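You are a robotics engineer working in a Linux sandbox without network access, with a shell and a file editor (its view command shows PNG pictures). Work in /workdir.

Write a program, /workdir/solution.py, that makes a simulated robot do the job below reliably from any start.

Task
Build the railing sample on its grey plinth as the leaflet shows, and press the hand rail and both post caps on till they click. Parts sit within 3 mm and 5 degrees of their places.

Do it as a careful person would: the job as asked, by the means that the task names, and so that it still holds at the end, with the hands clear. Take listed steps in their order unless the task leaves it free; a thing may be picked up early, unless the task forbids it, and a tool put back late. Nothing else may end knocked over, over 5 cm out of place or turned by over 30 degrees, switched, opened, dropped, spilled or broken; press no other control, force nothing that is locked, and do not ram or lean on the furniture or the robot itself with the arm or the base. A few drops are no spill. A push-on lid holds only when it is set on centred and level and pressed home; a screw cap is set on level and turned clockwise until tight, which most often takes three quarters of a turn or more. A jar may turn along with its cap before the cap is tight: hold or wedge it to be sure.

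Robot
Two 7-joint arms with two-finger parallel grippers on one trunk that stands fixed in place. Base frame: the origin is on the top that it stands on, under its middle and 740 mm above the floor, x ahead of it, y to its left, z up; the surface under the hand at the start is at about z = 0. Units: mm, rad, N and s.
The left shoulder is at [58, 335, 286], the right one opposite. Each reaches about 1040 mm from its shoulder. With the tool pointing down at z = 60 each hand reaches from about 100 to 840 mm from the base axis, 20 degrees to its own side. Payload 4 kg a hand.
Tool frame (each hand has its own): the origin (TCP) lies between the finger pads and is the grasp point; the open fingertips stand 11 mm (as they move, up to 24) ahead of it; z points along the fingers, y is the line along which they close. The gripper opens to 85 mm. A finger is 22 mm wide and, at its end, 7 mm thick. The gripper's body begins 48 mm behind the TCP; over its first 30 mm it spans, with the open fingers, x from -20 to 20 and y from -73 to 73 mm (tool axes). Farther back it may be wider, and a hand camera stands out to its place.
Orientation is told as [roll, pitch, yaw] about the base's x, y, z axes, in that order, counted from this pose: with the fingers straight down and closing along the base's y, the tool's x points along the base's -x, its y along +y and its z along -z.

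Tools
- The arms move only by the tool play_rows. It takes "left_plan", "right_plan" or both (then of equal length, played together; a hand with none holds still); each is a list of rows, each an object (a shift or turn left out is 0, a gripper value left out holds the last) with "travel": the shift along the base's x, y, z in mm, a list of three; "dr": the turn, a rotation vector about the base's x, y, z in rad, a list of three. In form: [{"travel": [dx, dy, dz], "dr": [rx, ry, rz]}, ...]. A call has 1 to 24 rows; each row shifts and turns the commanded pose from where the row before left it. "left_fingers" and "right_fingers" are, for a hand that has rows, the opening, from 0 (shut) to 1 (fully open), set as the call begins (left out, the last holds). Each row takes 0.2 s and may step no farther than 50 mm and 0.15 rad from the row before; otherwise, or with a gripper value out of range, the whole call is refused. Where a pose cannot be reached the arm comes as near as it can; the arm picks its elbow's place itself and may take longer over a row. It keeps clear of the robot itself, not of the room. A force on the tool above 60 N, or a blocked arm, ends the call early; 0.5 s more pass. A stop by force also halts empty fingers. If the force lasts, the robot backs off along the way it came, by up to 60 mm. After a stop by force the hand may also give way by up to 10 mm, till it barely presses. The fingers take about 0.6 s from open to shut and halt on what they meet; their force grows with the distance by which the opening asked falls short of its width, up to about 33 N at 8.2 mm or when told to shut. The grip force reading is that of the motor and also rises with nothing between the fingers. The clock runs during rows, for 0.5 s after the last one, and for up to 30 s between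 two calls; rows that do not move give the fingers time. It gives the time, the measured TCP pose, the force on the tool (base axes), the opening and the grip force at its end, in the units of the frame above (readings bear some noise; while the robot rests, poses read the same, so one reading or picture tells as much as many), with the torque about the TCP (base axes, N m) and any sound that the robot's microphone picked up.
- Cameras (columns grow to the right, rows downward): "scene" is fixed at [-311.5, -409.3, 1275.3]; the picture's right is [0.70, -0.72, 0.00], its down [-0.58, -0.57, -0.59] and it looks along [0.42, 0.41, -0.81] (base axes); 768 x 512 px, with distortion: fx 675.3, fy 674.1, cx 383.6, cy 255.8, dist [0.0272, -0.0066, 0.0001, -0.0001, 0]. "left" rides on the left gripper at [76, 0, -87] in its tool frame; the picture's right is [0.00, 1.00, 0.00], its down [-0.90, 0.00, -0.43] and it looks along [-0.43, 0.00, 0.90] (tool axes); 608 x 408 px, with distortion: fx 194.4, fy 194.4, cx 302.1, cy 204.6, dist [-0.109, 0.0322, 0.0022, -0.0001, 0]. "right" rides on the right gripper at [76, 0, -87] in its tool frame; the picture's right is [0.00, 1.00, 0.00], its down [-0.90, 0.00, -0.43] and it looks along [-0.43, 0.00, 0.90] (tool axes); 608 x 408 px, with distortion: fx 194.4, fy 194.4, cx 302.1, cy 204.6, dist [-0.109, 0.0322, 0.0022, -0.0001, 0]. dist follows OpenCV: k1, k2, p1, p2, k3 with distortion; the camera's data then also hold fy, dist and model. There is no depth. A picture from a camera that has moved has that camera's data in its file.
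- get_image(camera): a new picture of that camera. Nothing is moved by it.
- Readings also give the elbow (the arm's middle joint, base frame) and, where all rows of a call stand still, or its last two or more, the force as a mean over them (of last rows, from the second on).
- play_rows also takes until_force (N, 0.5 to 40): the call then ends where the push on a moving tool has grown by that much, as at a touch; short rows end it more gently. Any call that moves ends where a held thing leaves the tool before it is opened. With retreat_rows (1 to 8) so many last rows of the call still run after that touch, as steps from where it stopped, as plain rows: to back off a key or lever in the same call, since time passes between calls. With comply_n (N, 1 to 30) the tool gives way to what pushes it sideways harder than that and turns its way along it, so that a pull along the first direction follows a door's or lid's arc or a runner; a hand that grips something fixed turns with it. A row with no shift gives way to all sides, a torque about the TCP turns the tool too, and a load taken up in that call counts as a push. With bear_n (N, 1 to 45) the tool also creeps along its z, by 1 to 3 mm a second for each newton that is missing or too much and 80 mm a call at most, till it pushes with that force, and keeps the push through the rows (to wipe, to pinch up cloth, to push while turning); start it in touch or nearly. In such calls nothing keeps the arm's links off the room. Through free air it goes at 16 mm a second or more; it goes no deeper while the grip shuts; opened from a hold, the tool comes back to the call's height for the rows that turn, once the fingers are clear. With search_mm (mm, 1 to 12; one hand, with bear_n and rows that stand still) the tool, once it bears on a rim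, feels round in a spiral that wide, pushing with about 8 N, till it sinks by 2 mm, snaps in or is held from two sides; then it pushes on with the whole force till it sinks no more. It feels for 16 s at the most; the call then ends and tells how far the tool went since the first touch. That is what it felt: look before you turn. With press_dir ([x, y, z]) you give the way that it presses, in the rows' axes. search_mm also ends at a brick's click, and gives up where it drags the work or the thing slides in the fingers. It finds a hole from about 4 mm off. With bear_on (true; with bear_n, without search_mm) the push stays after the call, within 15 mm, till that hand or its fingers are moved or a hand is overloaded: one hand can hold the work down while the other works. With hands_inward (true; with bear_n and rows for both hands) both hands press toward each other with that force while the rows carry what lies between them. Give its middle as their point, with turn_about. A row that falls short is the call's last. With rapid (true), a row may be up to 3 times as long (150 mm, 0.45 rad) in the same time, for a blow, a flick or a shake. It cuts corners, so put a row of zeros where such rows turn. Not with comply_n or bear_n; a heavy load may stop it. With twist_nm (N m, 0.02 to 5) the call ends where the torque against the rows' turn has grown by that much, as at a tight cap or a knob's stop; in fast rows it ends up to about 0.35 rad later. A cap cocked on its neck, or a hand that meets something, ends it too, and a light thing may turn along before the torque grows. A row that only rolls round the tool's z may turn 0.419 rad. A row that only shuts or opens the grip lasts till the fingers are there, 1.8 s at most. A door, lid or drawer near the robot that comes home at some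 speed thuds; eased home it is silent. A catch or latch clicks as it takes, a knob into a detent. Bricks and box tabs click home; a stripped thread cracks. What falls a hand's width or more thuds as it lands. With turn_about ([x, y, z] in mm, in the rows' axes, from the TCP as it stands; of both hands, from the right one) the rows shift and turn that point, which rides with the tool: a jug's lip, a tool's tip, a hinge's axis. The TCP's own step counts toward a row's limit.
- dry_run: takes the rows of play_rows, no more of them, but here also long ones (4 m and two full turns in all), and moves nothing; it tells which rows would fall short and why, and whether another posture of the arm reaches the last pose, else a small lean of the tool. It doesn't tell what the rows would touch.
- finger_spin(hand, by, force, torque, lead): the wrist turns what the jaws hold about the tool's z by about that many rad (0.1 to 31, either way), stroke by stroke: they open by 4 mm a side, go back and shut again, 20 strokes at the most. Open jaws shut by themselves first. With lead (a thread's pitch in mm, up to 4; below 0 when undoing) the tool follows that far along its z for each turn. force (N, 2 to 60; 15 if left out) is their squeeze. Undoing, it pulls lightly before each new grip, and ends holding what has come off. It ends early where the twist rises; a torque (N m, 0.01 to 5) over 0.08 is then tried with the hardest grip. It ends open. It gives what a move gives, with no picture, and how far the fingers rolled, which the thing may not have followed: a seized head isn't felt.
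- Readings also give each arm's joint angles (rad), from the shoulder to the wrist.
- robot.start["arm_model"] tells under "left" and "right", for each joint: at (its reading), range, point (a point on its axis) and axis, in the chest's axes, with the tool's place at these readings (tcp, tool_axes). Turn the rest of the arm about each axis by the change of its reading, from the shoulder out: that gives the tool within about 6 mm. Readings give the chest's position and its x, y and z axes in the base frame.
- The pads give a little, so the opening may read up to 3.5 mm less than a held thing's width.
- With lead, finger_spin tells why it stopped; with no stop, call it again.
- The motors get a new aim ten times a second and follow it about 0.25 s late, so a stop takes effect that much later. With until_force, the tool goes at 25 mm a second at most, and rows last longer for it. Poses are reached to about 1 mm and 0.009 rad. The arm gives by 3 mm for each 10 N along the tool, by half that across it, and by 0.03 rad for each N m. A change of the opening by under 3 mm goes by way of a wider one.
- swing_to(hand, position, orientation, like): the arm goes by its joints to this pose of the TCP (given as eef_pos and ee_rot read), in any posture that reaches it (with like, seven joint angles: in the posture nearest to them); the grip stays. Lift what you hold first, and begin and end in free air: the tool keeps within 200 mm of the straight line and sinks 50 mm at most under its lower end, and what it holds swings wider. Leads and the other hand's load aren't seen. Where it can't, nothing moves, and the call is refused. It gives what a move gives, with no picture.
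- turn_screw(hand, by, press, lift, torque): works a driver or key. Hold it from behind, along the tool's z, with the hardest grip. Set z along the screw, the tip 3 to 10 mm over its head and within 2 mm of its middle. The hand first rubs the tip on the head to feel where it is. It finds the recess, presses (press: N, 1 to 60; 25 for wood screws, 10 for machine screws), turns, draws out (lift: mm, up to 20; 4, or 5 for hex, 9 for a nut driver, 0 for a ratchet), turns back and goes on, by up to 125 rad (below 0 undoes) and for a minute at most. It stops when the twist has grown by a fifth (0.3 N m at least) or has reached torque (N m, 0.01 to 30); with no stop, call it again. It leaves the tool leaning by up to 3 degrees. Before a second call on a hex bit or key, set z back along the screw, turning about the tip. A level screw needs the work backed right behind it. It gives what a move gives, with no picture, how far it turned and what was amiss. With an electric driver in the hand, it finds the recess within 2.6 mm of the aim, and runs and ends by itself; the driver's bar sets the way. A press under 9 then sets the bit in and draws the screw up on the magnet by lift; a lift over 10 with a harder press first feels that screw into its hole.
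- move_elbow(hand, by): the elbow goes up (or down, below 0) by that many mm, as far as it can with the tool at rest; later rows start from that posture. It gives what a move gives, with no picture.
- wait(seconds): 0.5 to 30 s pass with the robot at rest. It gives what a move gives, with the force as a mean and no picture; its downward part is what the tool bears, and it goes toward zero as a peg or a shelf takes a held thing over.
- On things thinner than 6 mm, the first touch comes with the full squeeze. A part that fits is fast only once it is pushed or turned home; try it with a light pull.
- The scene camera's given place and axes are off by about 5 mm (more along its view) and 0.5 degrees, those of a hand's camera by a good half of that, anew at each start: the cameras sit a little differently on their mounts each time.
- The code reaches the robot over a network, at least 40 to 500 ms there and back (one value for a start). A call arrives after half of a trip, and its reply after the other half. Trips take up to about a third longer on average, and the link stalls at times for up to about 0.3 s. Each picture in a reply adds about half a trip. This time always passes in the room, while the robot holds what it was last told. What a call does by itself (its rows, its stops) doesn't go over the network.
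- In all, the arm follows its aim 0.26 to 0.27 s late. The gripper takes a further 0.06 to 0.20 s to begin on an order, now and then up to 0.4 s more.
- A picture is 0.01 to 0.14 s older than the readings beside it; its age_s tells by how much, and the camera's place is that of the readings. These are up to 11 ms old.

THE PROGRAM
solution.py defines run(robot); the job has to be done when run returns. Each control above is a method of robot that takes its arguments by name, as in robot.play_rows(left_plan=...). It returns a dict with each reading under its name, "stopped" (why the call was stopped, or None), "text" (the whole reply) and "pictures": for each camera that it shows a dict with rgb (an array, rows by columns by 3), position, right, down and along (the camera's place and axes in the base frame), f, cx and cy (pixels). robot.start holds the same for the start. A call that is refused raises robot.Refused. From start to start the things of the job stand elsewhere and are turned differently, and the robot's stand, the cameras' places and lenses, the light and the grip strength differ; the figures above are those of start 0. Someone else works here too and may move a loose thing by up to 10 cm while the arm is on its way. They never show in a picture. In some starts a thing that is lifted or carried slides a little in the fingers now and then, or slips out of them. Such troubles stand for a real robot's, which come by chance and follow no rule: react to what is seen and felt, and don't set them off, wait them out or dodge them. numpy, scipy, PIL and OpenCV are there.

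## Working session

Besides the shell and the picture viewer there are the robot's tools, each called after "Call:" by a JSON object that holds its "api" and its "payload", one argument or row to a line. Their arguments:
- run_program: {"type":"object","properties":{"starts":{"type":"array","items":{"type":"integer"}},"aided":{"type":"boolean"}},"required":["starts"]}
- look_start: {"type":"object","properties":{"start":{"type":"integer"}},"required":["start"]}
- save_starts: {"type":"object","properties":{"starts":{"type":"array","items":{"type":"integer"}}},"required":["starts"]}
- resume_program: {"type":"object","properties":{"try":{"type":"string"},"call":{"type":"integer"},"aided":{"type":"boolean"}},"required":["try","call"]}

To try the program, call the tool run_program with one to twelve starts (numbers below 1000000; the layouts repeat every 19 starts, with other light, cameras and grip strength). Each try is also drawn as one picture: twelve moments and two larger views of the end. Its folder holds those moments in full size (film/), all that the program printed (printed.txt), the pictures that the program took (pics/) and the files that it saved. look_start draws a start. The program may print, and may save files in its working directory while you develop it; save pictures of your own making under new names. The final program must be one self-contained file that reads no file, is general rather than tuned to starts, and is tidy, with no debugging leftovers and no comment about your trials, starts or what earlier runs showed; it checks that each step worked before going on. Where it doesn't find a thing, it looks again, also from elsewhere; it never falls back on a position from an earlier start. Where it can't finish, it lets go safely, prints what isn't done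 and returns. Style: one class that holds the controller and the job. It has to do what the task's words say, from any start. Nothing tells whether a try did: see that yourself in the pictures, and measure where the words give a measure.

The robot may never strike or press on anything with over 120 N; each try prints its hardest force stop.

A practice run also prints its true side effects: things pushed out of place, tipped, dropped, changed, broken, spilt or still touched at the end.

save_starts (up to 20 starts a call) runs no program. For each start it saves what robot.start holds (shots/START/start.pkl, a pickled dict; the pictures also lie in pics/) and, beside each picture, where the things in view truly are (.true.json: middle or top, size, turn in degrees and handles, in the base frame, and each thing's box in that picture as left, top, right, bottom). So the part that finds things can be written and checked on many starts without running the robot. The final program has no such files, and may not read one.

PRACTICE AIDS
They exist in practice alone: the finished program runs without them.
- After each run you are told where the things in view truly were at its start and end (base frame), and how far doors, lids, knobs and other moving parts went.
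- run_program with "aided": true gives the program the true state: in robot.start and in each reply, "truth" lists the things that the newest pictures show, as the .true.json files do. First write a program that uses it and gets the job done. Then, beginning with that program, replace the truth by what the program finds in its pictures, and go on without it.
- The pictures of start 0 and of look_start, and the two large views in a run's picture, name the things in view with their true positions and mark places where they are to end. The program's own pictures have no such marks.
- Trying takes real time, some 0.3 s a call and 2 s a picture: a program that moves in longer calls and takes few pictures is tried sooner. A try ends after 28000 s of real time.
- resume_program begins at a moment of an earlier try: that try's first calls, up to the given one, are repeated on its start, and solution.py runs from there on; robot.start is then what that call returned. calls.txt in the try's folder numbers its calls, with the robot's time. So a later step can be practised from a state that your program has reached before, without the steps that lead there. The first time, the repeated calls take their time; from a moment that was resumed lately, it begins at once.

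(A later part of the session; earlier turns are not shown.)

```bash
cd /workdir && cat src/f_motion.py
```

```text
class RailingBuilder:
    """Drives the two arms, keeps track of the parts and builds the railing."""

    def __init__(self, robot):
        self.robot = robot
        self.state = dict(robot.start)
        chest = np.array(robot.start["chest position"])
        self.shoulder = {hand: np.r_[robot.start["arm_model"][hand]["point"][0][:2], 0] + chest for hand in HANDS}
        self.base = {hand: np.vstack([column(*self.shoulder[hand][:2], 0, 200, 50),
                                      column(*self.shoulder[hand][:2], 200, 340, 60)]) for hand in HANDS}
        self.aim = {hand: self.tool(hand) for hand in HANDS}
        self.opening = dict.fromkeys(HANDS, OPEN)
        self.parked = dict.fromkeys(HANDS, False)
        self.hand = "right"  # the hand that moved last
        self.held = None
        self.in_hand = self.gripped = None  # the held part's pose in the tool's frame: now, and when it was gripped
        self.misread = np.eye(4)  # how the camera's idea of that pose is off
        self.clicked = False  # whether a click was heard since the last part was picked up
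        self.searches = self.regrips = 0
        self.mirages = []  # poses at which a closer look did not show what seemed to be there
        self.things = []
        self.doubtful = []  # spots round which the table has to be looked over again
        self.failed = []  # tool poses at which a grasp or a swing came to nothing
        self.bad_spots = []  # spare places that could not be got to
        pictures = robot.start["pictures"]
        self.white = {name: table_colour(picture["rgb"]) for name, picture in pictures.items()}
        self.mounts = {hand: np.eye(4) for hand in HANDS}
        self.camera_seat = inverse(self.tool("left")) @ camera_pose(pictures["left"])
        self.views = [self.view_of(name, picture) for name, picture in pictures.items()]
        self.far_x, self.far_y = table_limits(self.views)
        self.room = np.array([slab(-100, 0, 2000), slab(0, 1500, 50, 2000, at=(self.far_x + 80, 0)),
                              slab(0, 1500, 2000, 50, at=(0, self.far_y + 50))])
        self.clutter = np.array([slab(0, 290, 2000)])

    # ------------------------------------------------------------------------ readings and plain moves

    def call(self, control, **arguments):
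        """Use one of the robot's controls, take in its readings, and notice a click or a lost part."""
        reply = getattr(self.robot, control)(**arguments)
        self.state.update(reply)
        self.clicked |= any(sound in reply["text"].partition("heard:")[2] for sound in ("snap", "click"))
        if self.held is not None:
            thing, before = self.held, self.held.pose
            thing.pose = self.tool(self.hand) @ self.in_hand
            if self.state[self.hand + "_width"] < HOLDS[thing.kind][0] - 6 or "left the tool" in reply["text"]:
                self.held, self.aim[self.hand] = None, self.tool(self.hand)
                self.fingers(self.hand, HOLDS[thing.kind][0] + 5)
                self.lose(thing, before if control == "swing_to" else None)
                raise Trouble(f"the {thing.kind} slipped out of the fingers")
        return reply

    def tool(self, hand):
        axes = Rotation.from_euler("xyz", self.state[hand + "_ee_rot"]).as_matrix() @ DOWN_AXES
        return pose(self.state[hand + "_eef_pos"], axes)

    def angles(self, hand):
        return np.array(self.state[hand + "_joint angles"]) * JOINT_SIGNS[hand]

    def force(self, hand):
        return float(np.linalg.norm(self.state[hand + "_contact_force"]))

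    def move(self, hand, goal, control, /, **arguments):
        """Make a move and keep track of the commanded pose; tell why the move stopped early, if it did."""
        self.hand, self.parked[hand] = hand, False
        stopped = self.call(control, **arguments)["stopped"]
        self.aim[hand] = self.tool(hand) if stopped or distance(goal, self.tool(hand)) > 4 else goal
        return stopped

    def slide(self, hand, goal, step=25.0, **guard):
        """Move the tool on a straight line."""
        shift, spin = goal[:3, 3] - self.aim[hand][:3, 3], turn_between(self.aim[hand], goal)
        count = min(24, int(max(np.linalg.norm(shift), np.linalg.norm(spin) * 200) / step) + 1)
        rows = [{"travel": (shift / count).tolist(), "dr": (spin / count).tolist()}] * count
        return self.move(hand, goal, "play_rows", **{hand + "_plan": rows}, **guard)

    def follow(self, hand, tools, **guard):
        """Move the tool gently through these poses, as far as they are in reach; tell whether all were."""
        tools = poses_between([self.aim[hand]] + tools, 15)
        for first in range(1, len(tools), 24):
            part = [self.aim[hand]] + tools[first:first + 24]
            rows = [{"travel": (b - a)[:3, 3].tolist(), "dr": turn_between(a, b).tolist()}
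                    for a, b in zip(part, part[1:])]
            if len(rows) > 2 and "fall short" in self.robot.dry_run(**{hand + "_plan": rows})["text"]:
                return False
            if self.move(hand, part[-1], "play_rows", **{hand + "_plan": rows}, **guard):
                self.doubtful.append(self.tool(hand)[:2, 3])
                raise Trouble(f"the {hand} arm was held up on its way")
            if self.aim[hand] is not part[-1]:
                return False
        return True

    def settle(self, hand, goal):
        """Move the tool to a pose in free air and take up what it falls short."""
        for _ in range(3):
            if not self.follow(hand, [goal], until_force=6):
                raise Trouble(f"the place is out of the {hand} arm's reach")
            here = self.tool(hand)
            if math.dist(goal[:2, 3], here[:2, 3]) < 0.8 and np.linalg.norm(turn_between(here, goal)) < 0.005:
                return
            self.aim[hand] = here

    def fingers(self, hand, opening):
        """Open or shut the fingers and tell how wide they end."""
        self.call("play_rows", **{hand + "_plan": [{}], hand + "_fingers": min(opening / OPEN, 1.0)})
        self.opening[hand] = max(opening, self.state[hand + "_width"])
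        return self.state[hand + "_width"]

    def swing(self, hand, angles):
        tool = arm_frames(self.shoulder[hand], angles)[2]
        orientation = Rotation.from_matrix(tool[:3, :3] @ DOWN_AXES).as_euler("xyz")
        if self.move(hand, tool, "swing_to", hand=hand, position=tool[:3, 3].tolist(),
                     orientation=orientation.tolist(), like=(angles * JOINT_SIGNS[hand]).tolist()):
            self.doubtful.append(self.tool(hand)[:2, 3])
            raise Trouble(f"the {hand} arm met something on its way")

    # ------------------------------------------------------------------------ keeping clear

    def others(self, *but):
        return [thing for thing in self.things if not any(thing is skipped for skipped in but)]

    def all_of(self, kind):
        return [thing for thing in self.things if thing.kind == kind]

    def robot_boxes(self, hand):
        return np.vstack([self.base[hand], arm_boxes(self.shoulder[hand], self.angles(hand)),
                          placed(hand_boxes(self.opening[hand]), self.tool(hand))])

    def obstacles(self, hand, but=(), other_arm=True):
        """All that stands round this arm, less the held part and the things given."""
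        other = other_hand(hand)
        return np.vstack([self.room, self.clutter, MAST, self.robot_boxes(other) if other_arm else self.base[other],
                          boxes_of(self.others(self.held, *but))])

    def carried(self, hand):
        """The boxes of the hand and of what it holds, in the tool's frame."""
        boxes = hand_boxes(self.opening[hand])
        if self.held is not None and hand == self.hand:
            return np.vstack([boxes, placed(self.held.shape.boxes, self.in_hand)])
        return boxes

    def gap(self, hand, postures, carried, obstacles):
        """The smallest gap of hand, load and arm to the obstacles over these postures."""
        shoulder = self.shoulder[hand]
        hands = np.vstack([placed(carried, arm_frames(shoulder, angles)[2]) for angles in postures])
        arms = np.vstack([arm_boxes(shoulder, angles) for angles in postures])
        return min(clearance(hands, np.vstack([obstacles, self.base[hand]])), clearance(arms, obstacles) + MARGIN)

    def swing_gap(self, hand, start, end, carried, obstacles):
        """The gap along a swing; none at all if the tool would stray farther than a swing allows."""
        change = np.abs(end - start) @ [600, 650, 350, 450, 300, 310, 130]
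        postures = np.linspace(start, end, int(change / 35) + 3)
        track = np.array([arm_frames(self.shoulder[hand], angles)[2][:3, 3] for angles in postures])
        stray = np.linalg.norm(track - np.linspace(track[0], track[-1], len(track)), axis=1).max()
        if stray > 170 or track[:, 2].min() < min(track[0, 2], track[-1, 2]) - 40:
            return -math.inf
        return self.gap(hand, postures, carried, obstacles)

    def route(self, hand, goal, refused=()):
        """The quickest free chain of swings to these joint angles, by way of raised and upright poses."""
        start, shoulder = self.angles(hand), self.shoulder[hand]
        carried, obstacles = self.carried(hand), self.obstacles(hand)
        gaps = [self.gap(hand, [start], carried, obstacles), max(3, self.gap(hand, [goal], carried, obstacles))]
        ends = [min(MARGIN, 0.7 * gap, gap - 1) for gap in gaps]
        stops = [raised(arm_frames(shoulder, angles)[2], rise) for angles in (start, goal)
                 for rise in (60, 130, 210, 300)]
        nodes = [start, goal] + [arm_angles(shoulder, tool) for tool in stops]
        for share, radius, height in itertools.product((0, 0.33, 0.67, 1), (240, 400, 540), (280, 400)):
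            between = start + share * (goal - start)
            for roll in {between[6], start[6], goal[6]}:
                nodes.append(upright_angles(shoulder, between[0], radius, height, roll))
        nodes = [node for node in nodes if node is not None]
        queue, before = [(0.0, 0.0, 0, 0)], {}
        while queue and 1 not in before:
            _, spent, node, last = heapq.heappop(queue)
            leg = np.array([nodes[last], nodes[node]])
            needed = min(ends[0] if last == 0 else MARGIN, ends[1] if node == 1 else MARGIN)
            if node in before or any(np.abs(leg - other).max() < 0.3 for other in refused if node):
                continue
            if node and self.swing_gap(hand, *leg, carried, obstacles) < needed:
                continue
            before[node] = last
            for onward, angles in enumerate(nodes):
                cost = spent + np.abs(angles - nodes[node]).max() + 0.1 * np.abs(angles - nodes[node]).sum() + 0.5
                heapq.heappush(queue, (cost + np.abs(goal - angles).max() + 0.5 * (onward != 1), cost, onward, node))
        if 1 not in before:
            return []
        chain = [1]
        while before[chain[-1]]:
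            chain.append(before[chain[-1]])
        return [nodes[node] for node in reversed(chain)]

    def travel(self, hand, goal):
        """Bring the arm to these joint angles through free air, by another way if one is refused."""
        refused = []
        while len(refused) < 5 and (route := self.route(hand, goal, refused)):
            try:
                for angles in route:
                    self.swing(hand, angles)
                return
            except self.robot.Refused:
                refused.append(np.array([self.angles(hand), angles]))
        raise Trouble(f"the {hand} arm finds no free way")

    def parking(self, hand, keep_clear):
        """A raised posture out to the arm's own side, as far round as the wall and the other arm's work allow."""
        side = 1 if hand == "left" else -1
        obstacles = np.vstack([self.obstacles(hand, other_arm=False), keep_clear])
        for heading, (radius, height) in itertools.product(np.arange(1.3, -0.7, -0.1),
                                                           ((320, 400), (200, 450), (450, 400))):
            angles = upright_angles(self.shoulder[hand], side * heading, radius, height, self.angles(hand)[6])
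            if self.gap(hand, [angles], self.carried(hand), obstacles) > 1.5 * MARGIN:
                return angles
        return None

    def park(self, hand, keep_clear=NO_BOXES):
        """Take an arm out of the other one's way."""
        if not self.parked[hand] or clearance(self.robot_boxes(hand)[6:], keep_clear) < MARGIN:
            angles = self.parking(hand, keep_clear)
            if angles is None:
                raise Trouble(f"the {hand} arm cannot make room")
            self.travel(hand, angles)
            self.parked[hand] = True
```

```bash
cd /workdir && cat src/g_seeing.py
```

```text
    # ------------------------------------------------------------------------ looking

    def view_of(self, name, picture):
        """A picture with its colours scaled so that the table reads 100 in each, and all about its camera."""
        image = picture["rgb"] * (100 / self.white[name])
        table = image[::2, ::2][is_table(image[::2, ::2])]
        if len(table) > 1500:
            image *= 100 / np.median(table, axis=0)
        robot = [MAST] + [self.robot_boxes(hand) for hand in HANDS if hand != name]
        if name in HANDS:
            robot += [self.base[name], arm_boxes(self.shoulder[name], self.angles(name))[:1],
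                      placed(finger_boxes(self.state[name + "_width"]), self.tool(name))]
        return SimpleNamespace(hand=name, camera=camera_pose(picture) @ self.mounts.get(name, np.eye(4)),
                               image=image.astype(np.float32), own_boxes=np.vstack(robot), dist=picture["dist"],
                               focal=np.array([picture["f"], picture["fy"]]),
                               centre=np.array([picture["cx"], picture["cy"]]))

    def snap(self, camera):
        return self.view_of(camera, self.call("get_image", camera=camera)["pictures"][camera])

    def overlook(self, hand, spot, roll, height):
        """A free posture with the hand upright and its camera about over the spot."""
        shoulder, options = self.shoulder[hand], []
        for yaw, dx, dy in itertools.product(np.arange(12) * math.pi / 6, (0, -50, 50), (0, -50, 50, -100, 100)):
            tool = pose((spot[0] + dx, spot[1] + dy, height), turn(UP * yaw) @ DOWN_AXES)
            tool[:2, 3] -= (tool[:3, :3] @ self.camera_seat[:3, 3])[:2]
            angles = arm_angles(shoulder, tool)
            if angles is not None:
                options.append((math.hypot(dx, dy) + 50 * abs(angles[6] - roll), angles))
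        carried, obstacles = self.carried(hand), self.obstacles(hand)
        for _, angles in sorted(options, key=lambda option: option[0]):
            if self.gap(hand, [angles], carried, obstacles) > MARGIN:
                return angles
        return None

    def sweep(self, middle, columns, height):
        """Take pictures from above, along two lines across the table round y = middle."""
        left_end = min(middle + 480, self.far_y - 130)
        lines = np.arange(left_end, left_end - 1000, -230)
        views = []
        for hand in HANDS:
            mine = [y for y in lines if (y > -60) == (hand == "left")]
            if mine:
                self.park(other_hand(hand))
            mine = mine if hand == "right" else mine[::-1]
            for x, roll, ys in zip(columns, (1.3, -1.3), (mine, mine[::-1])):
                for y in ys:
                    angles = self.overlook(hand, (x, y), roll if hand == "left" else -roll, height)
                    if angles is not None and self.route(hand, angles):
                        self.travel(hand, angles)
                        views.append(self.snap(hand))
        return views

    def guesses(self, kind, rests, maps_at, area, free, count, doubt=ON_TABLE):
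        """Things of this kind at the places, and in those of the resting poses, that match the plan maps best."""
        ranked = []
        for rest in rests:
            upright, lying = abs(rest[2, 2]) > 0.999, abs(rest[2, 2]) < 0.001
            period = 2 * math.pi / (SHAPES[kind].turns if upright else 1)
            alike = 1 if kind != "sleeve" else 4 if upright else 2 if lying else 1
            yaws = (-0.5, 0.5) if kind == "leaflet" else (0, period / alike)
            ranked += [(score, [place @ pose(yaw=k * period / alike) @ rest for k in range(alike)])
                       for score, place in likely_places(kind, rest, maps_at, area, free, yaws, count)]
        ranked = sorted(ranked, key=lambda pair: -pair[0])[:count * min(len(rests), 3)]
        return [new_thing(kind, at, doubt) for _, poses in ranked for at in poses]

    def fallen_guesses(self, kind, maps_at, area, count):
        """Guesses at a part that may have come to rest anyhow: on the table, on the plinth, in a hole or a seat."""
        things, floors = [], [(0, np.ones(area[2:], bool))]
        floors += [(PLINTH_TOP, ~uncovered(area, grown(boxes_of([plinth]), 20))) for plinth in self.all_of("plinth")]
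        for level, free in floors if kind in HOLDS else floors[:1]:
            for rests, doubt in (([np.eye(4)] + fallen_poses(kind), ON_TABLE), (leaning_poses(kind), LEANING)):
                things += self.guesses(kind, [raised(rest, level) for rest in rests], maps_at, area, free, count, doubt)
        things += [new_thing(kind, hole) for hole in self.rack_holes() if kind == "baluster"]
        return things + [new_thing(kind, over_seat(seat, height), LEANING / 3)
                         for seat in self.open_seats(kind) for height in (0, *seat.entries)]

    def rack_holes(self):
        return [rack.pose @ pose((k * RACK_PITCH, 0, RACK_FLOOR)) for rack in self.all_of("rack") for k in range(-3, 4)]

    def weigh(self, thing, views, others):
        """Fit a thing to the views that are nearest to it, and tell how well they bear it out."""
        near = sorted(views, key=lambda view: distance(view.camera, thing.pose))[:7]
        refine([thing], near, others)
        return evidence(thing, near, others)

    def find(self, kinds, views, area, least=0.45, fallen=False):
        """Search the area for the missing things of these kinds, and add those that the views bear out."""
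        flat = [thing for thing in self.things if fallen and thing.kind not in ("leaflet", "sleeve", "baluster")]
        for view in views:
            view.open = unblocked(view, self.others(*flat), flat)
        maps_at = functools.cache(lambda z: plan_maps(views, area, z))
        for kind in [kind for kind in kinds if kind in self.missing()]:
            count, free = KIT[kind][0] - len(self.all_of(kind)) + 3, uncovered(area, grown(boxes_of(self.things), 6))
            things = (self.fallen_guesses(kind, maps_at, area, count) if fallen
                      else self.guesses(kind, [np.eye(4)], maps_at, area, free, count))
            merits = []
            for thing in things:
                proof = self.weigh(thing, views, self.things)
                mirages = sum(distance(thing.pose, at) < 8 for at in self.mirages)
                merits.append(proof.merit * (proof.seen > 12) - 0.06 * (thing.doubt is not ON_TABLE) - 0.1 * mirages)
            for merit, thing in sorted(zip(merits, things), key=lambda pair: -pair[0]):
                if kind in self.missing() and merit > least and self.has_room(thing):
                    self.things.append(thing)
                    boxes = boxes_of([thing])
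                    self.clutter = self.clutter[[box[3] > 100 or clearance(box[None], boxes) > 5
                                                 for box in self.clutter]]

    def has_room(self, thing):
        """Whether a thing can be where it seems to be, given all the others."""
        holders = ("rack", "bottom rail") if thing.kind == "baluster" and thing.pose[2, 2] > 0.99 else ()
        boxes = boxes_of([other for other in self.things if other.kind not in holders])
        return (clearance(boxes_of([thing]), np.vstack([boxes, MAST])) > (-20 if self.seat_of(thing) else -5)
                and apply(thing.pose, thing.shape.points)[:, 2].min() > -5
                and all(distance(thing.pose, twin.pose) > 12 for twin in self.all_of(thing.kind)))

    def calibrate(self, views, reaches=(4, 3, 2)):
        """Fit all that is known so far together with the cameras' seats on the hands."""
        if self.things:
            refine(self.things, views, reaches=reaches, mounts=self.mounts)

    def missing(self):
        return [kind for kind, (count, _) in KIT.items() if len(self.all_of(kind)) < count]

    def all_found(self):
        return set(self.missing()) <= {"leaflet"}

    def survey(self):
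        """Look the table over until every part is found, then map whatever else stands on it."""
        for hand in HANDS:
            self.slide(hand, raised(self.tool(hand), max(1, 330 - self.tool(hand)[2, 3])))
        views, middle = [view for view in self.views if view.hand in HANDS], self.far_y - 500
        for columns, shift in (((200, 470), 0), ((120, 350), -115), ((280, 560), -230)):
            views += self.sweep(middle + shift, columns, 330)
            area = search_area((-60, middle + shift - 700), (self.far_x, self.far_y))
            self.find(["plinth", "leaflet"], views, area, least=0.3)
            self.calibrate(views, (10, 8, 6, 4, 3, 2))
            self.find(["hand rail", "bottom rail", "top rail", "rack", "light", "skirt", "cap", "block"], views, area)
            self.calibrate(views)
            self.find(["sleeve"], views, area)
            if not self.all_of("baluster"):
                self.things += [new_thing("baluster", hole) for hole in self.rack_holes()]
            self.calibrate(views)
            if self.all_found():
                break
        if not self.all_of("plinth"):
            raise Trouble("the plinth is not to be found")
        for view in views:
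            view.open = unblocked(view, self.things)
        known = np.vstack([boxes_of(self.things), *self.base.values(), MAST[:3], self.room[1:]])
        self.clutter = np.vstack([clutter_boxes(views, area, uncovered(area, grown(known, 12))),
                                  slab(0, 290, 2000, 500, at=(0, area[1] - 500))])

    def lose(self, thing, since=None):
        """Strike a thing off the list, and note that it has to be looked for along its way."""
        self.things = self.others(thing)
        since = thing.pose if since is None else since
        self.doubtful += list(np.linspace(thing.pose[:2, 3], since[:2, 3], int(distance(thing.pose, since) / 60) + 1))

    def look_again(self):
        """Look the doubtful spots over, and then farther and farther round them, till all is accounted for."""
        spots, views = np.array(self.doubtful), []
        self.searches += 1
        grid = spots[0] + (np.mgrid[-8:8, -10:10].reshape(2, -1).T + (self.searches / 2) % 1) * 150
        grid = grid[(grid[:, 0] > -20) & (grid[:, 0] < self.far_x) & (grid[:, 1] < self.far_y - 40)]
        apart = np.linalg.norm(grid[:, None] - spots, axis=-1).min(1)
        for near, far, least in ((-1, 155, 0.67), (155, 280, 0.62), (280, 430, 0.57)):
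            stations = list(grid[(apart > near) & (apart <= far)])
            for hand in (self.hand, other_hand(self.hand)):
                views += self.visit(hand, stations)
            area = search_area(np.maximum(spots.min(0) - far - 50, (-60, -2000)),
                               np.minimum(spots.max(0) + far + 50, (self.far_x, self.far_y)))
            self.find_build(views)
            for thing in self.others(*self.built(), *self.all_of("leaflet")):
                if np.linalg.norm(spots - thing.pose[:2, 3], axis=1).min() < far + 50:
                    before, proof = thing.pose, self.weigh(thing, views, self.others(thing))
                    if proof.seen <= 12 or proof.presence < 0.5:
                        thing.pose = before
                    if proof.seen > 12 and proof.presence < 0.35:
                        self.things = self.others(thing)
            self.find([kind for kind in KIT if kind != "leaflet"], views, area,
                      max(0.45, least - 0.05 * self.searches), fallen=True)
            if self.all_found():
                self.doubtful, self.searches = [], 0
                return
        if self.searches < 3:
            raise Trouble("not to be found: " + ", ".join(self.missing()))

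    def find_build(self, views):
        """Find the plinth again with all that is built on it, if the views show that it has moved."""
        whole, others = joined(self.built()), self.others(*self.built())
        trials = [changed(whole)]
        proofs = [self.weigh(trials[0], views, others)]
        if proofs[0].seen < 40:
            return
        if proofs[0].support < 0.55:
            area = search_area(whole.pose[:2, 3] - 320, whole.pose[:2, 3] + 320)
            for view in views:
                view.open = unblocked(view, others)
            yaws, maps_at = yaw_of(whole.pose) + np.array([-0.8, 0.8]), lambda z: plan_maps(views, area, z)
            places = likely_places("plinth", np.eye(4), maps_at, area, 1, yaws, 4)
            trials += [changed(whole, pose=at) for _, at in places]
            proofs += [self.weigh(trial, views, others) for trial in trials[1:]]
        self.shift_build(trials[np.argmax([proof.support for proof in proofs])].pose)

    def visit(self, hand, stations):
        """Take pictures from over those of the stations that suit this hand, and strike them off."""
        side, views = 1 if hand == "left" else -1, []
        todo = [spot for spot in stations if side * spot[1] > -260 and math.dist(spot, self.shoulder[hand][:2]) < 760]
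        while todo:
            spot = min(todo, key=lambda spot: math.dist(spot, self.tool(hand)[:2, 3]))
            todo = [other for other in todo if other is not spot]
            self.park(other_hand(hand))
            angles = self.overlook(hand, spot, self.angles(hand)[6], 290)
            if angles is not None and self.route(hand, angles):
                self.travel(hand, angles)
                views.append(self.snap(hand))
                stations[:] = [other for other in stations if other is not spot]
        return views

    def sight(self, thing, others, enough, view=None):
        """A fresh view that shows enough of a thing; the hand steps aside for it if need be."""
        hand, start = self.hand, self.aim[self.hand]
        carried, obstacles = self.carried(hand), self.obstacles(hand)
        views = [view or self.snap(hand)]
        for step in ((0, 70, -20), (0, -70, -20), (-60, 0, -20), (60, 0, -20), (0, 0, -70)):
            if evidence(thing, views[-1:], others).seen > enough:
                break
            path = [raised(start, 20), nudged(start, np.r_[(start[:3, :3] @ step)[:2], -step[2]])]
            chain = self.postures(hand, poses_between(path, 15))
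            if chain and self.gap(hand, chain, carried, obstacles) > 8 and self.follow(hand, path):
                views.append(self.snap(hand))
                self.follow(hand, [path[0], start])
        return max(views, key=lambda view: evidence(thing, [view], others).seen)

    def fit(self, thing, view, doubt, others, axes=np.eye(3), reaches=(6, 4, 2.5, 2), starts=None):
        """The pose of a thing in a fresh view, or None if the view does not show it about where it should be."""
        if starts is None:
            starts = [nudged(thing.pose, side * 4 * axes[:, k]) for k in range(3) if doubt[k] >= 4 for side in (-1, 1)]
        best, highest = None, 0.42
        for start in [thing.pose] + starts:
            trial = changed(thing, pose=start, doubt=np.array(doubt), doubt_axes=axes)
            refine([trial], [view], others, reaches)
            proof = evidence(trial, [view], others)
            merit = (proof.support + proof.presence) / 2 - 0.04 * (start is not thing.pose)
            if merit > highest and proof.seen > 4:
                best, highest = trial.pose, merit
        return best

    def built(self):
        """The plinth and all that is built on it."""
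        return self.all_of("plinth") + [thing for thing in self.things if thing.built]

    def shift_build(self, plinth_pose):
        change = plinth_pose @ inverse(self.built()[0].pose)
        for thing in self.built():
            thing.pose = change @ thing.pose

    def follow_build(self, view):
        """See where the plinth stands now."""
        whole, others = joined(self.built()), self.others(*self.built())
        found = self.fit(whole, self.sight(whole, others, 130, view), (4, 4, 0.3, 0.001, 0.001, 0.02), others)
        if found is None:
            self.doubtful.append(whole.pose[:2, 3])
            raise Trouble("the plinth is not where it was")
        self.shift_build(found)
```

```bash
cd /workdir && cat src/h_plan.py
```

```text
    # ------------------------------------------------------------------------ choosing hand and grasp

    def postures(self, hand, tools):
        """The joint angles at these tool poses, or None if the arm cannot go through them in one posture."""
        chain = []
        for tool in tools:
            chain.append(arm_angles(self.shoulder[hand], tool))
            if chain[-1] is None or np.abs(chain[-1] - chain[-2:][0]).max() > 1.2:
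                return None
        return chain

    def leg(self, hand, tools):
        """The tool's poses down to a grasp or a seat, with their cost; None if the arm cannot reach them."""
        chain = self.postures(hand, tools + [raised(tools[-1], 60)])
        if chain is None:
            return None
        crowding = max(0, 300 - math.dist(tools[-1][:2, 3], self.shoulder[other_hand(hand)][:2])) / 30
        failures = sum(distance(tools[-1], tool) < 15 and np.linalg.norm(turn_between(tools[-1], tool)) < 0.15
                       for tool in self.failed)
        return SimpleNamespace(tools=tools, chain=chain, cost=max(map(strain, chain)) + crowding + 3 * failures,
                               opening=None, squeeze=None)

    def finger_room(self, hand, leg, thing):
        """The widest opening with which the hand can pass along a leg, and the cost of the squeeze."""
        obstacles, width = self.obstacles(hand, but=[thing], other_arm=False), HOLDS[thing.kind][0]
        for path in (leg.tools[-1:], poses_between(leg.tools + [raised(leg.tools[-1], 60)], 12)):
            chain = self.postures(hand, path)
            if chain is None or self.gap(hand, chain, hand_boxes(width + 1), obstacles) < 2:
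                return None, math.inf
        for slack, cost in ((8, 0), (5, 0.5), (3.5, 1.5), (2.5, 3)):
            if self.gap(hand, chain, hand_boxes(width + 2 * slack), obstacles) > 2:
                return width + 2 * slack, cost
        return None, math.inf

    def grip_frame(self, thing):
        """The pose for which a part is gripped: its own, but level for a skirt that hangs askew round its post."""
        seat = thing.kind == "skirt" and self.seat_of(thing)
        if not seat:
            return thing.pose
        level = min((seat.pose @ change for change in symmetries("skirt")),
                    key=lambda at: np.linalg.norm(turn_between(at, thing.pose)))
        return nudged(level, middle_of(thing) - middle_of(changed(thing, pose=level)))

    def options(self, hand, things, seats):
        """All the ways in which this hand can reach one of the things, and then one of the seats."""
        legs = {}
        for thing in things:
            twins = [changed(thing, pose=thing.pose @ change) for change in symmetries(thing.kind)]
            frames = [self.grip_frame(twin) for twin in twins]
            for cost, grasp in grasps_of(thing.kind, max(frame[2, 2] for frame in frames) > 0.9):
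                picks = []
                for twin, frame in zip(twins, frames):
                    tool = frame @ grasp
                    if tool[2, 2] < -0.3 and abs(tool[2, 1]) < (0.3 if thing.kind == "baluster" else 0.55):
                        key = (tool.round(2) + 0.0).tobytes()
                        if key not in legs:
                            legs[key] = self.leg(hand, [raised(tool, 40), tool])
                        picks += [(twin.pose, legs[key])] if legs[key] else []
                for n, (seat, way) in enumerate((seat, way) for seat in seats for way in seat.ways if picks):
                    key = (n, grasp.tobytes())
                    if key not in legs:
                        legs[key] = self.leg(hand, [over_seat(seat, *step) @ grasp for step in way + [(0, 0)]])
                    put = legs[key]
                    for frame, pick in picks if put else ():
                        swings = np.abs(np.diff([self.angles(hand), pick.chain[0], put.chain[0]], axis=0)).max(1).sum()
                        yield SimpleNamespace(hand=hand, thing=thing, frame=frame, grasp=grasp, pick=pick, put=put,
                                              seat=seat, way=way, cost=cost + pick.cost + put.cost + 0.3 * swings
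                                              + 0.5 * self.parked[hand])

    def plan(self, things, seats):
        """The best choice of part, seat, hand and grasp, or None if there is none."""
        options = [option for hand in HANDS for option in self.options(hand, things, seats)]
        best, lowest = None, math.inf
        for option in sorted(options, key=lambda option: option.cost):
            hand, cost = option.hand, option.cost
            if cost >= lowest:
                break
            for leg in (option.pick, option.put):
                if cost < lowest and leg.squeeze is None:
                    leg.opening, leg.squeeze = self.finger_room(hand, leg, option.thing)
                cost += leg.squeeze or 0
            if cost < lowest:
                option.room = grown(np.vstack([arm_and_hand(self.shoulder[hand], angles)
                                               for angles in option.pick.chain + option.put.chain]), 20)
                if self.parking(other_hand(hand), option.room) is not None:
                    best, lowest = option, cost
        return best

    def standing(self, thing):
        """All that stands on the table besides this thing."""
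        return np.vstack([self.room[1:], self.clutter, MAST[:3], *self.base.values(), boxes_of(self.others(thing))])

    def spare_seats(self, thing, rests, near):
        """Free places to put a part down in one of these ways, nearest first: for each, its seats in all turns."""
        boxes = self.standing(thing)
        spots = np.mgrid[150:self.far_x - 80:60, -500:self.far_y - 100:60].reshape(2, -1).T
        for rest in rests:
            yaws = np.arange(0, 2 * math.pi / (min(thing.shape.turns, 8) if rest[2, 2] > 0.5 else 1), math.pi / 4)
            found = 0
            for spot in sorted(spots, key=lambda spot: math.dist(spot, near)):
                places = [pose((*spot, 0), yaw=yaw) @ rest for yaw in yaws if found < 12]
                places = [place for place in places if clearance(placed(thing.shape.boxes, place), boxes) > 25]
                if places:
                    found += 1
                    yield [spare_seat(thing.kind, place) for place in places]

    def plan_stopover(self, things, seats):
        """A plan to put a part down where, and how, one of the hands can take it on to its seat."""
        for thing in things:
            here = thing.pose
            rests = [np.eye(4)] + [rest for rest in fallen_poses(thing.kind) if rest[2, 2] > here[2, 2] + 0.5]
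            for spares in self.spare_seats(thing, rests, (here[:2, 3] + seats[0].pose[:2, 3]) / 2):
                useful = []
                for spare in spares:
                    thing.pose = spare.pose
                    useful += [spare] if spare.pose[2, 2] < 0.5 or self.plan([thing], seats) else []
                thing.pose = here
                plan = self.plan([thing], [spare for spare in useful if not self.has_failed(spare.pose)])
                if plan:
                    return plan
        return None

    def plan_put_down(self):
        """A plan to put the held part down, turned as little as may be."""
        hand, thing, grasp = self.hand, self.held, inverse(self.in_hand)
        changes = symmetries(thing.kind)
        rests = sorted([np.eye(4)] + fallen_poses(thing.kind),
                       key=lambda rest: -max((rest @ change)[2, :3] @ thing.pose[2, :3] for change in changes))
        for spares in self.spare_seats(thing, rests, thing.pose[:2, 3]):
            seats = [changed(spare, pose=spare.pose @ change) for spare in spares for change in changes
                     if not self.has_failed(spare.pose)]
            for seat in sorted(seats, key=lambda seat: np.linalg.norm(turn_between(thing.pose, seat.pose)))[:8]:
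                put = self.leg(hand, [over_seat(seat, *step) @ grasp for step in seat.ways[0] + [(10, 0)]])
                if put:
                    put.opening, _ = self.finger_room(hand, put, thing)
                if put and put.opening:
                    return SimpleNamespace(hand=hand, seat=seat, way=seat.ways[0], put=put)
        return None

    def has_failed(self, place):
        return any(math.dist(place[:2, 3], spot) < 30 for spot in self.bad_spots)

    def plan_drag(self, thing):
        """A plan to draw a part into the open with the shut fingertips on its top, or None."""
        boxes, around = boxes_of([thing]), self.standing(thing)
        around = around[corners_of(around)[..., 2].max(1) > heights_of(boxes)[0] + 3]
        options = []
        for bearing in np.arange(12) * math.pi / 6:
            shift = turn(UP * bearing)[:, 0] * 55
            gaps = [clearance(placed(boxes, pose(shift * share)), around, 40) for share in np.linspace(0, 1, 8)]
            if min(gaps) < min(gaps[0], 3) - 1.5:
                continue
            for hand, yaw, pitch in itertools.product(HANDS, np.arange(8) * math.pi / 4, (0, 0.3, -0.3, 0.6, -0.6)):
                axes = turn(UP * yaw) @ turn((0, pitch, 0)) @ DOWN_AXES
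                tool = pose(middle_of(thing) + UP * (3 + 11 * abs(pitch)) - finger_reach(0) * axes[:, 2], axes)
                leg = self.leg(hand, [raised(tool, 40), tool, nudged(tool, shift)])
                if leg:
                    options.append((leg.cost + 4 * abs(pitch) - gaps[-1] / 4, hand, leg))
        for _, hand, leg in sorted(options, key=lambda option: option[0]):
            chain = self.postures(hand, poses_between(leg.tools + [raised(leg.tools[-1], 60)], 12))
            if chain and self.gap(hand, chain, hand_boxes(0), self.obstacles(hand, [thing], other_arm=False)) > 3:
                room = grown(np.vstack([arm_and_hand(self.shoulder[hand], angles) for angles in leg.chain]), 20)
                if self.parking(other_hand(hand), room) is not None:
                    return SimpleNamespace(hand=hand, thing=thing, leg=leg, room=room)
        return None

    def hover(self, hand, tool):
        """The lowest pose over this one from which the hand, with its load, can swing away freely."""
        carried, obstacles = self.carried(hand), self.obstacles(hand)
        best = tool
        for rise in range(0, 260, 20):
            chain = self.postures(hand, [tool, raised(tool, rise)])
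            if chain is None:
                break
            best = raised(tool, rise)
            if self.gap(hand, chain[1:], carried, obstacles) > MARGIN:
                break
        return best

    def approach(self, hand, tool):
        """Swing to a free pose over this one, and come straight down to it."""
        above = self.hover(hand, tool)
        angles = arm_angles(self.shoulder[hand], above)
        if angles is None:
            raise Trouble("the place is out of reach")
        self.travel(hand, angles)
        if above[2, 3] > tool[2, 3]:
            self.settle(hand, tool)

    def bring(self, goal):
        """Carry the held part to a pose: level, slowly and low if there is such a way, else by swings."""
        hand, thing, grasp = self.hand, self.held, inverse(self.in_hand)
        carried, obstacles = self.carried(hand), self.obstacles(hand)
        there, track = arm_angles(self.shoulder[hand], goal @ grasp), None
        spin = turn_between(thing.pose, goal)
        if there is not None and math.dist(thing.pose[2, :3], goal[2, :3]) < 0.1:
            roll = (there - self.angles(hand)) @ [1, 0, 0, 0, 0, 0, -1]
            track = low_track(thing.kind, self.aim[hand] @ self.in_hand, goal, roll + wrap(spin[2] - roll),
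                              placed(carried, grasp), np.vstack([obstacles, grown(self.base[hand], 12)]),
                              lambda at: arm_angles(self.shoulder[hand], at @ grasp))
        chain = track and self.postures(hand, poses_between([at @ grasp for at in track[1:-1]], 15))
        if not (chain and self.gap(hand, chain, carried, obstacles) > 4
                and self.follow(hand, [at @ grasp for at in track[1:]])):
            self.withdraw(hand, 15)
            self.approach(hand, goal @ grasp)

    def withdraw(self, hand, rise):
        """Go straight up by at least that much, till the hand and its load are in free air."""
        if self.slide(hand, self.hover(hand, raised(self.tool(hand), rise)), step=12):
            raise Trouble(f"the {hand} hand was stopped on its way up")
```

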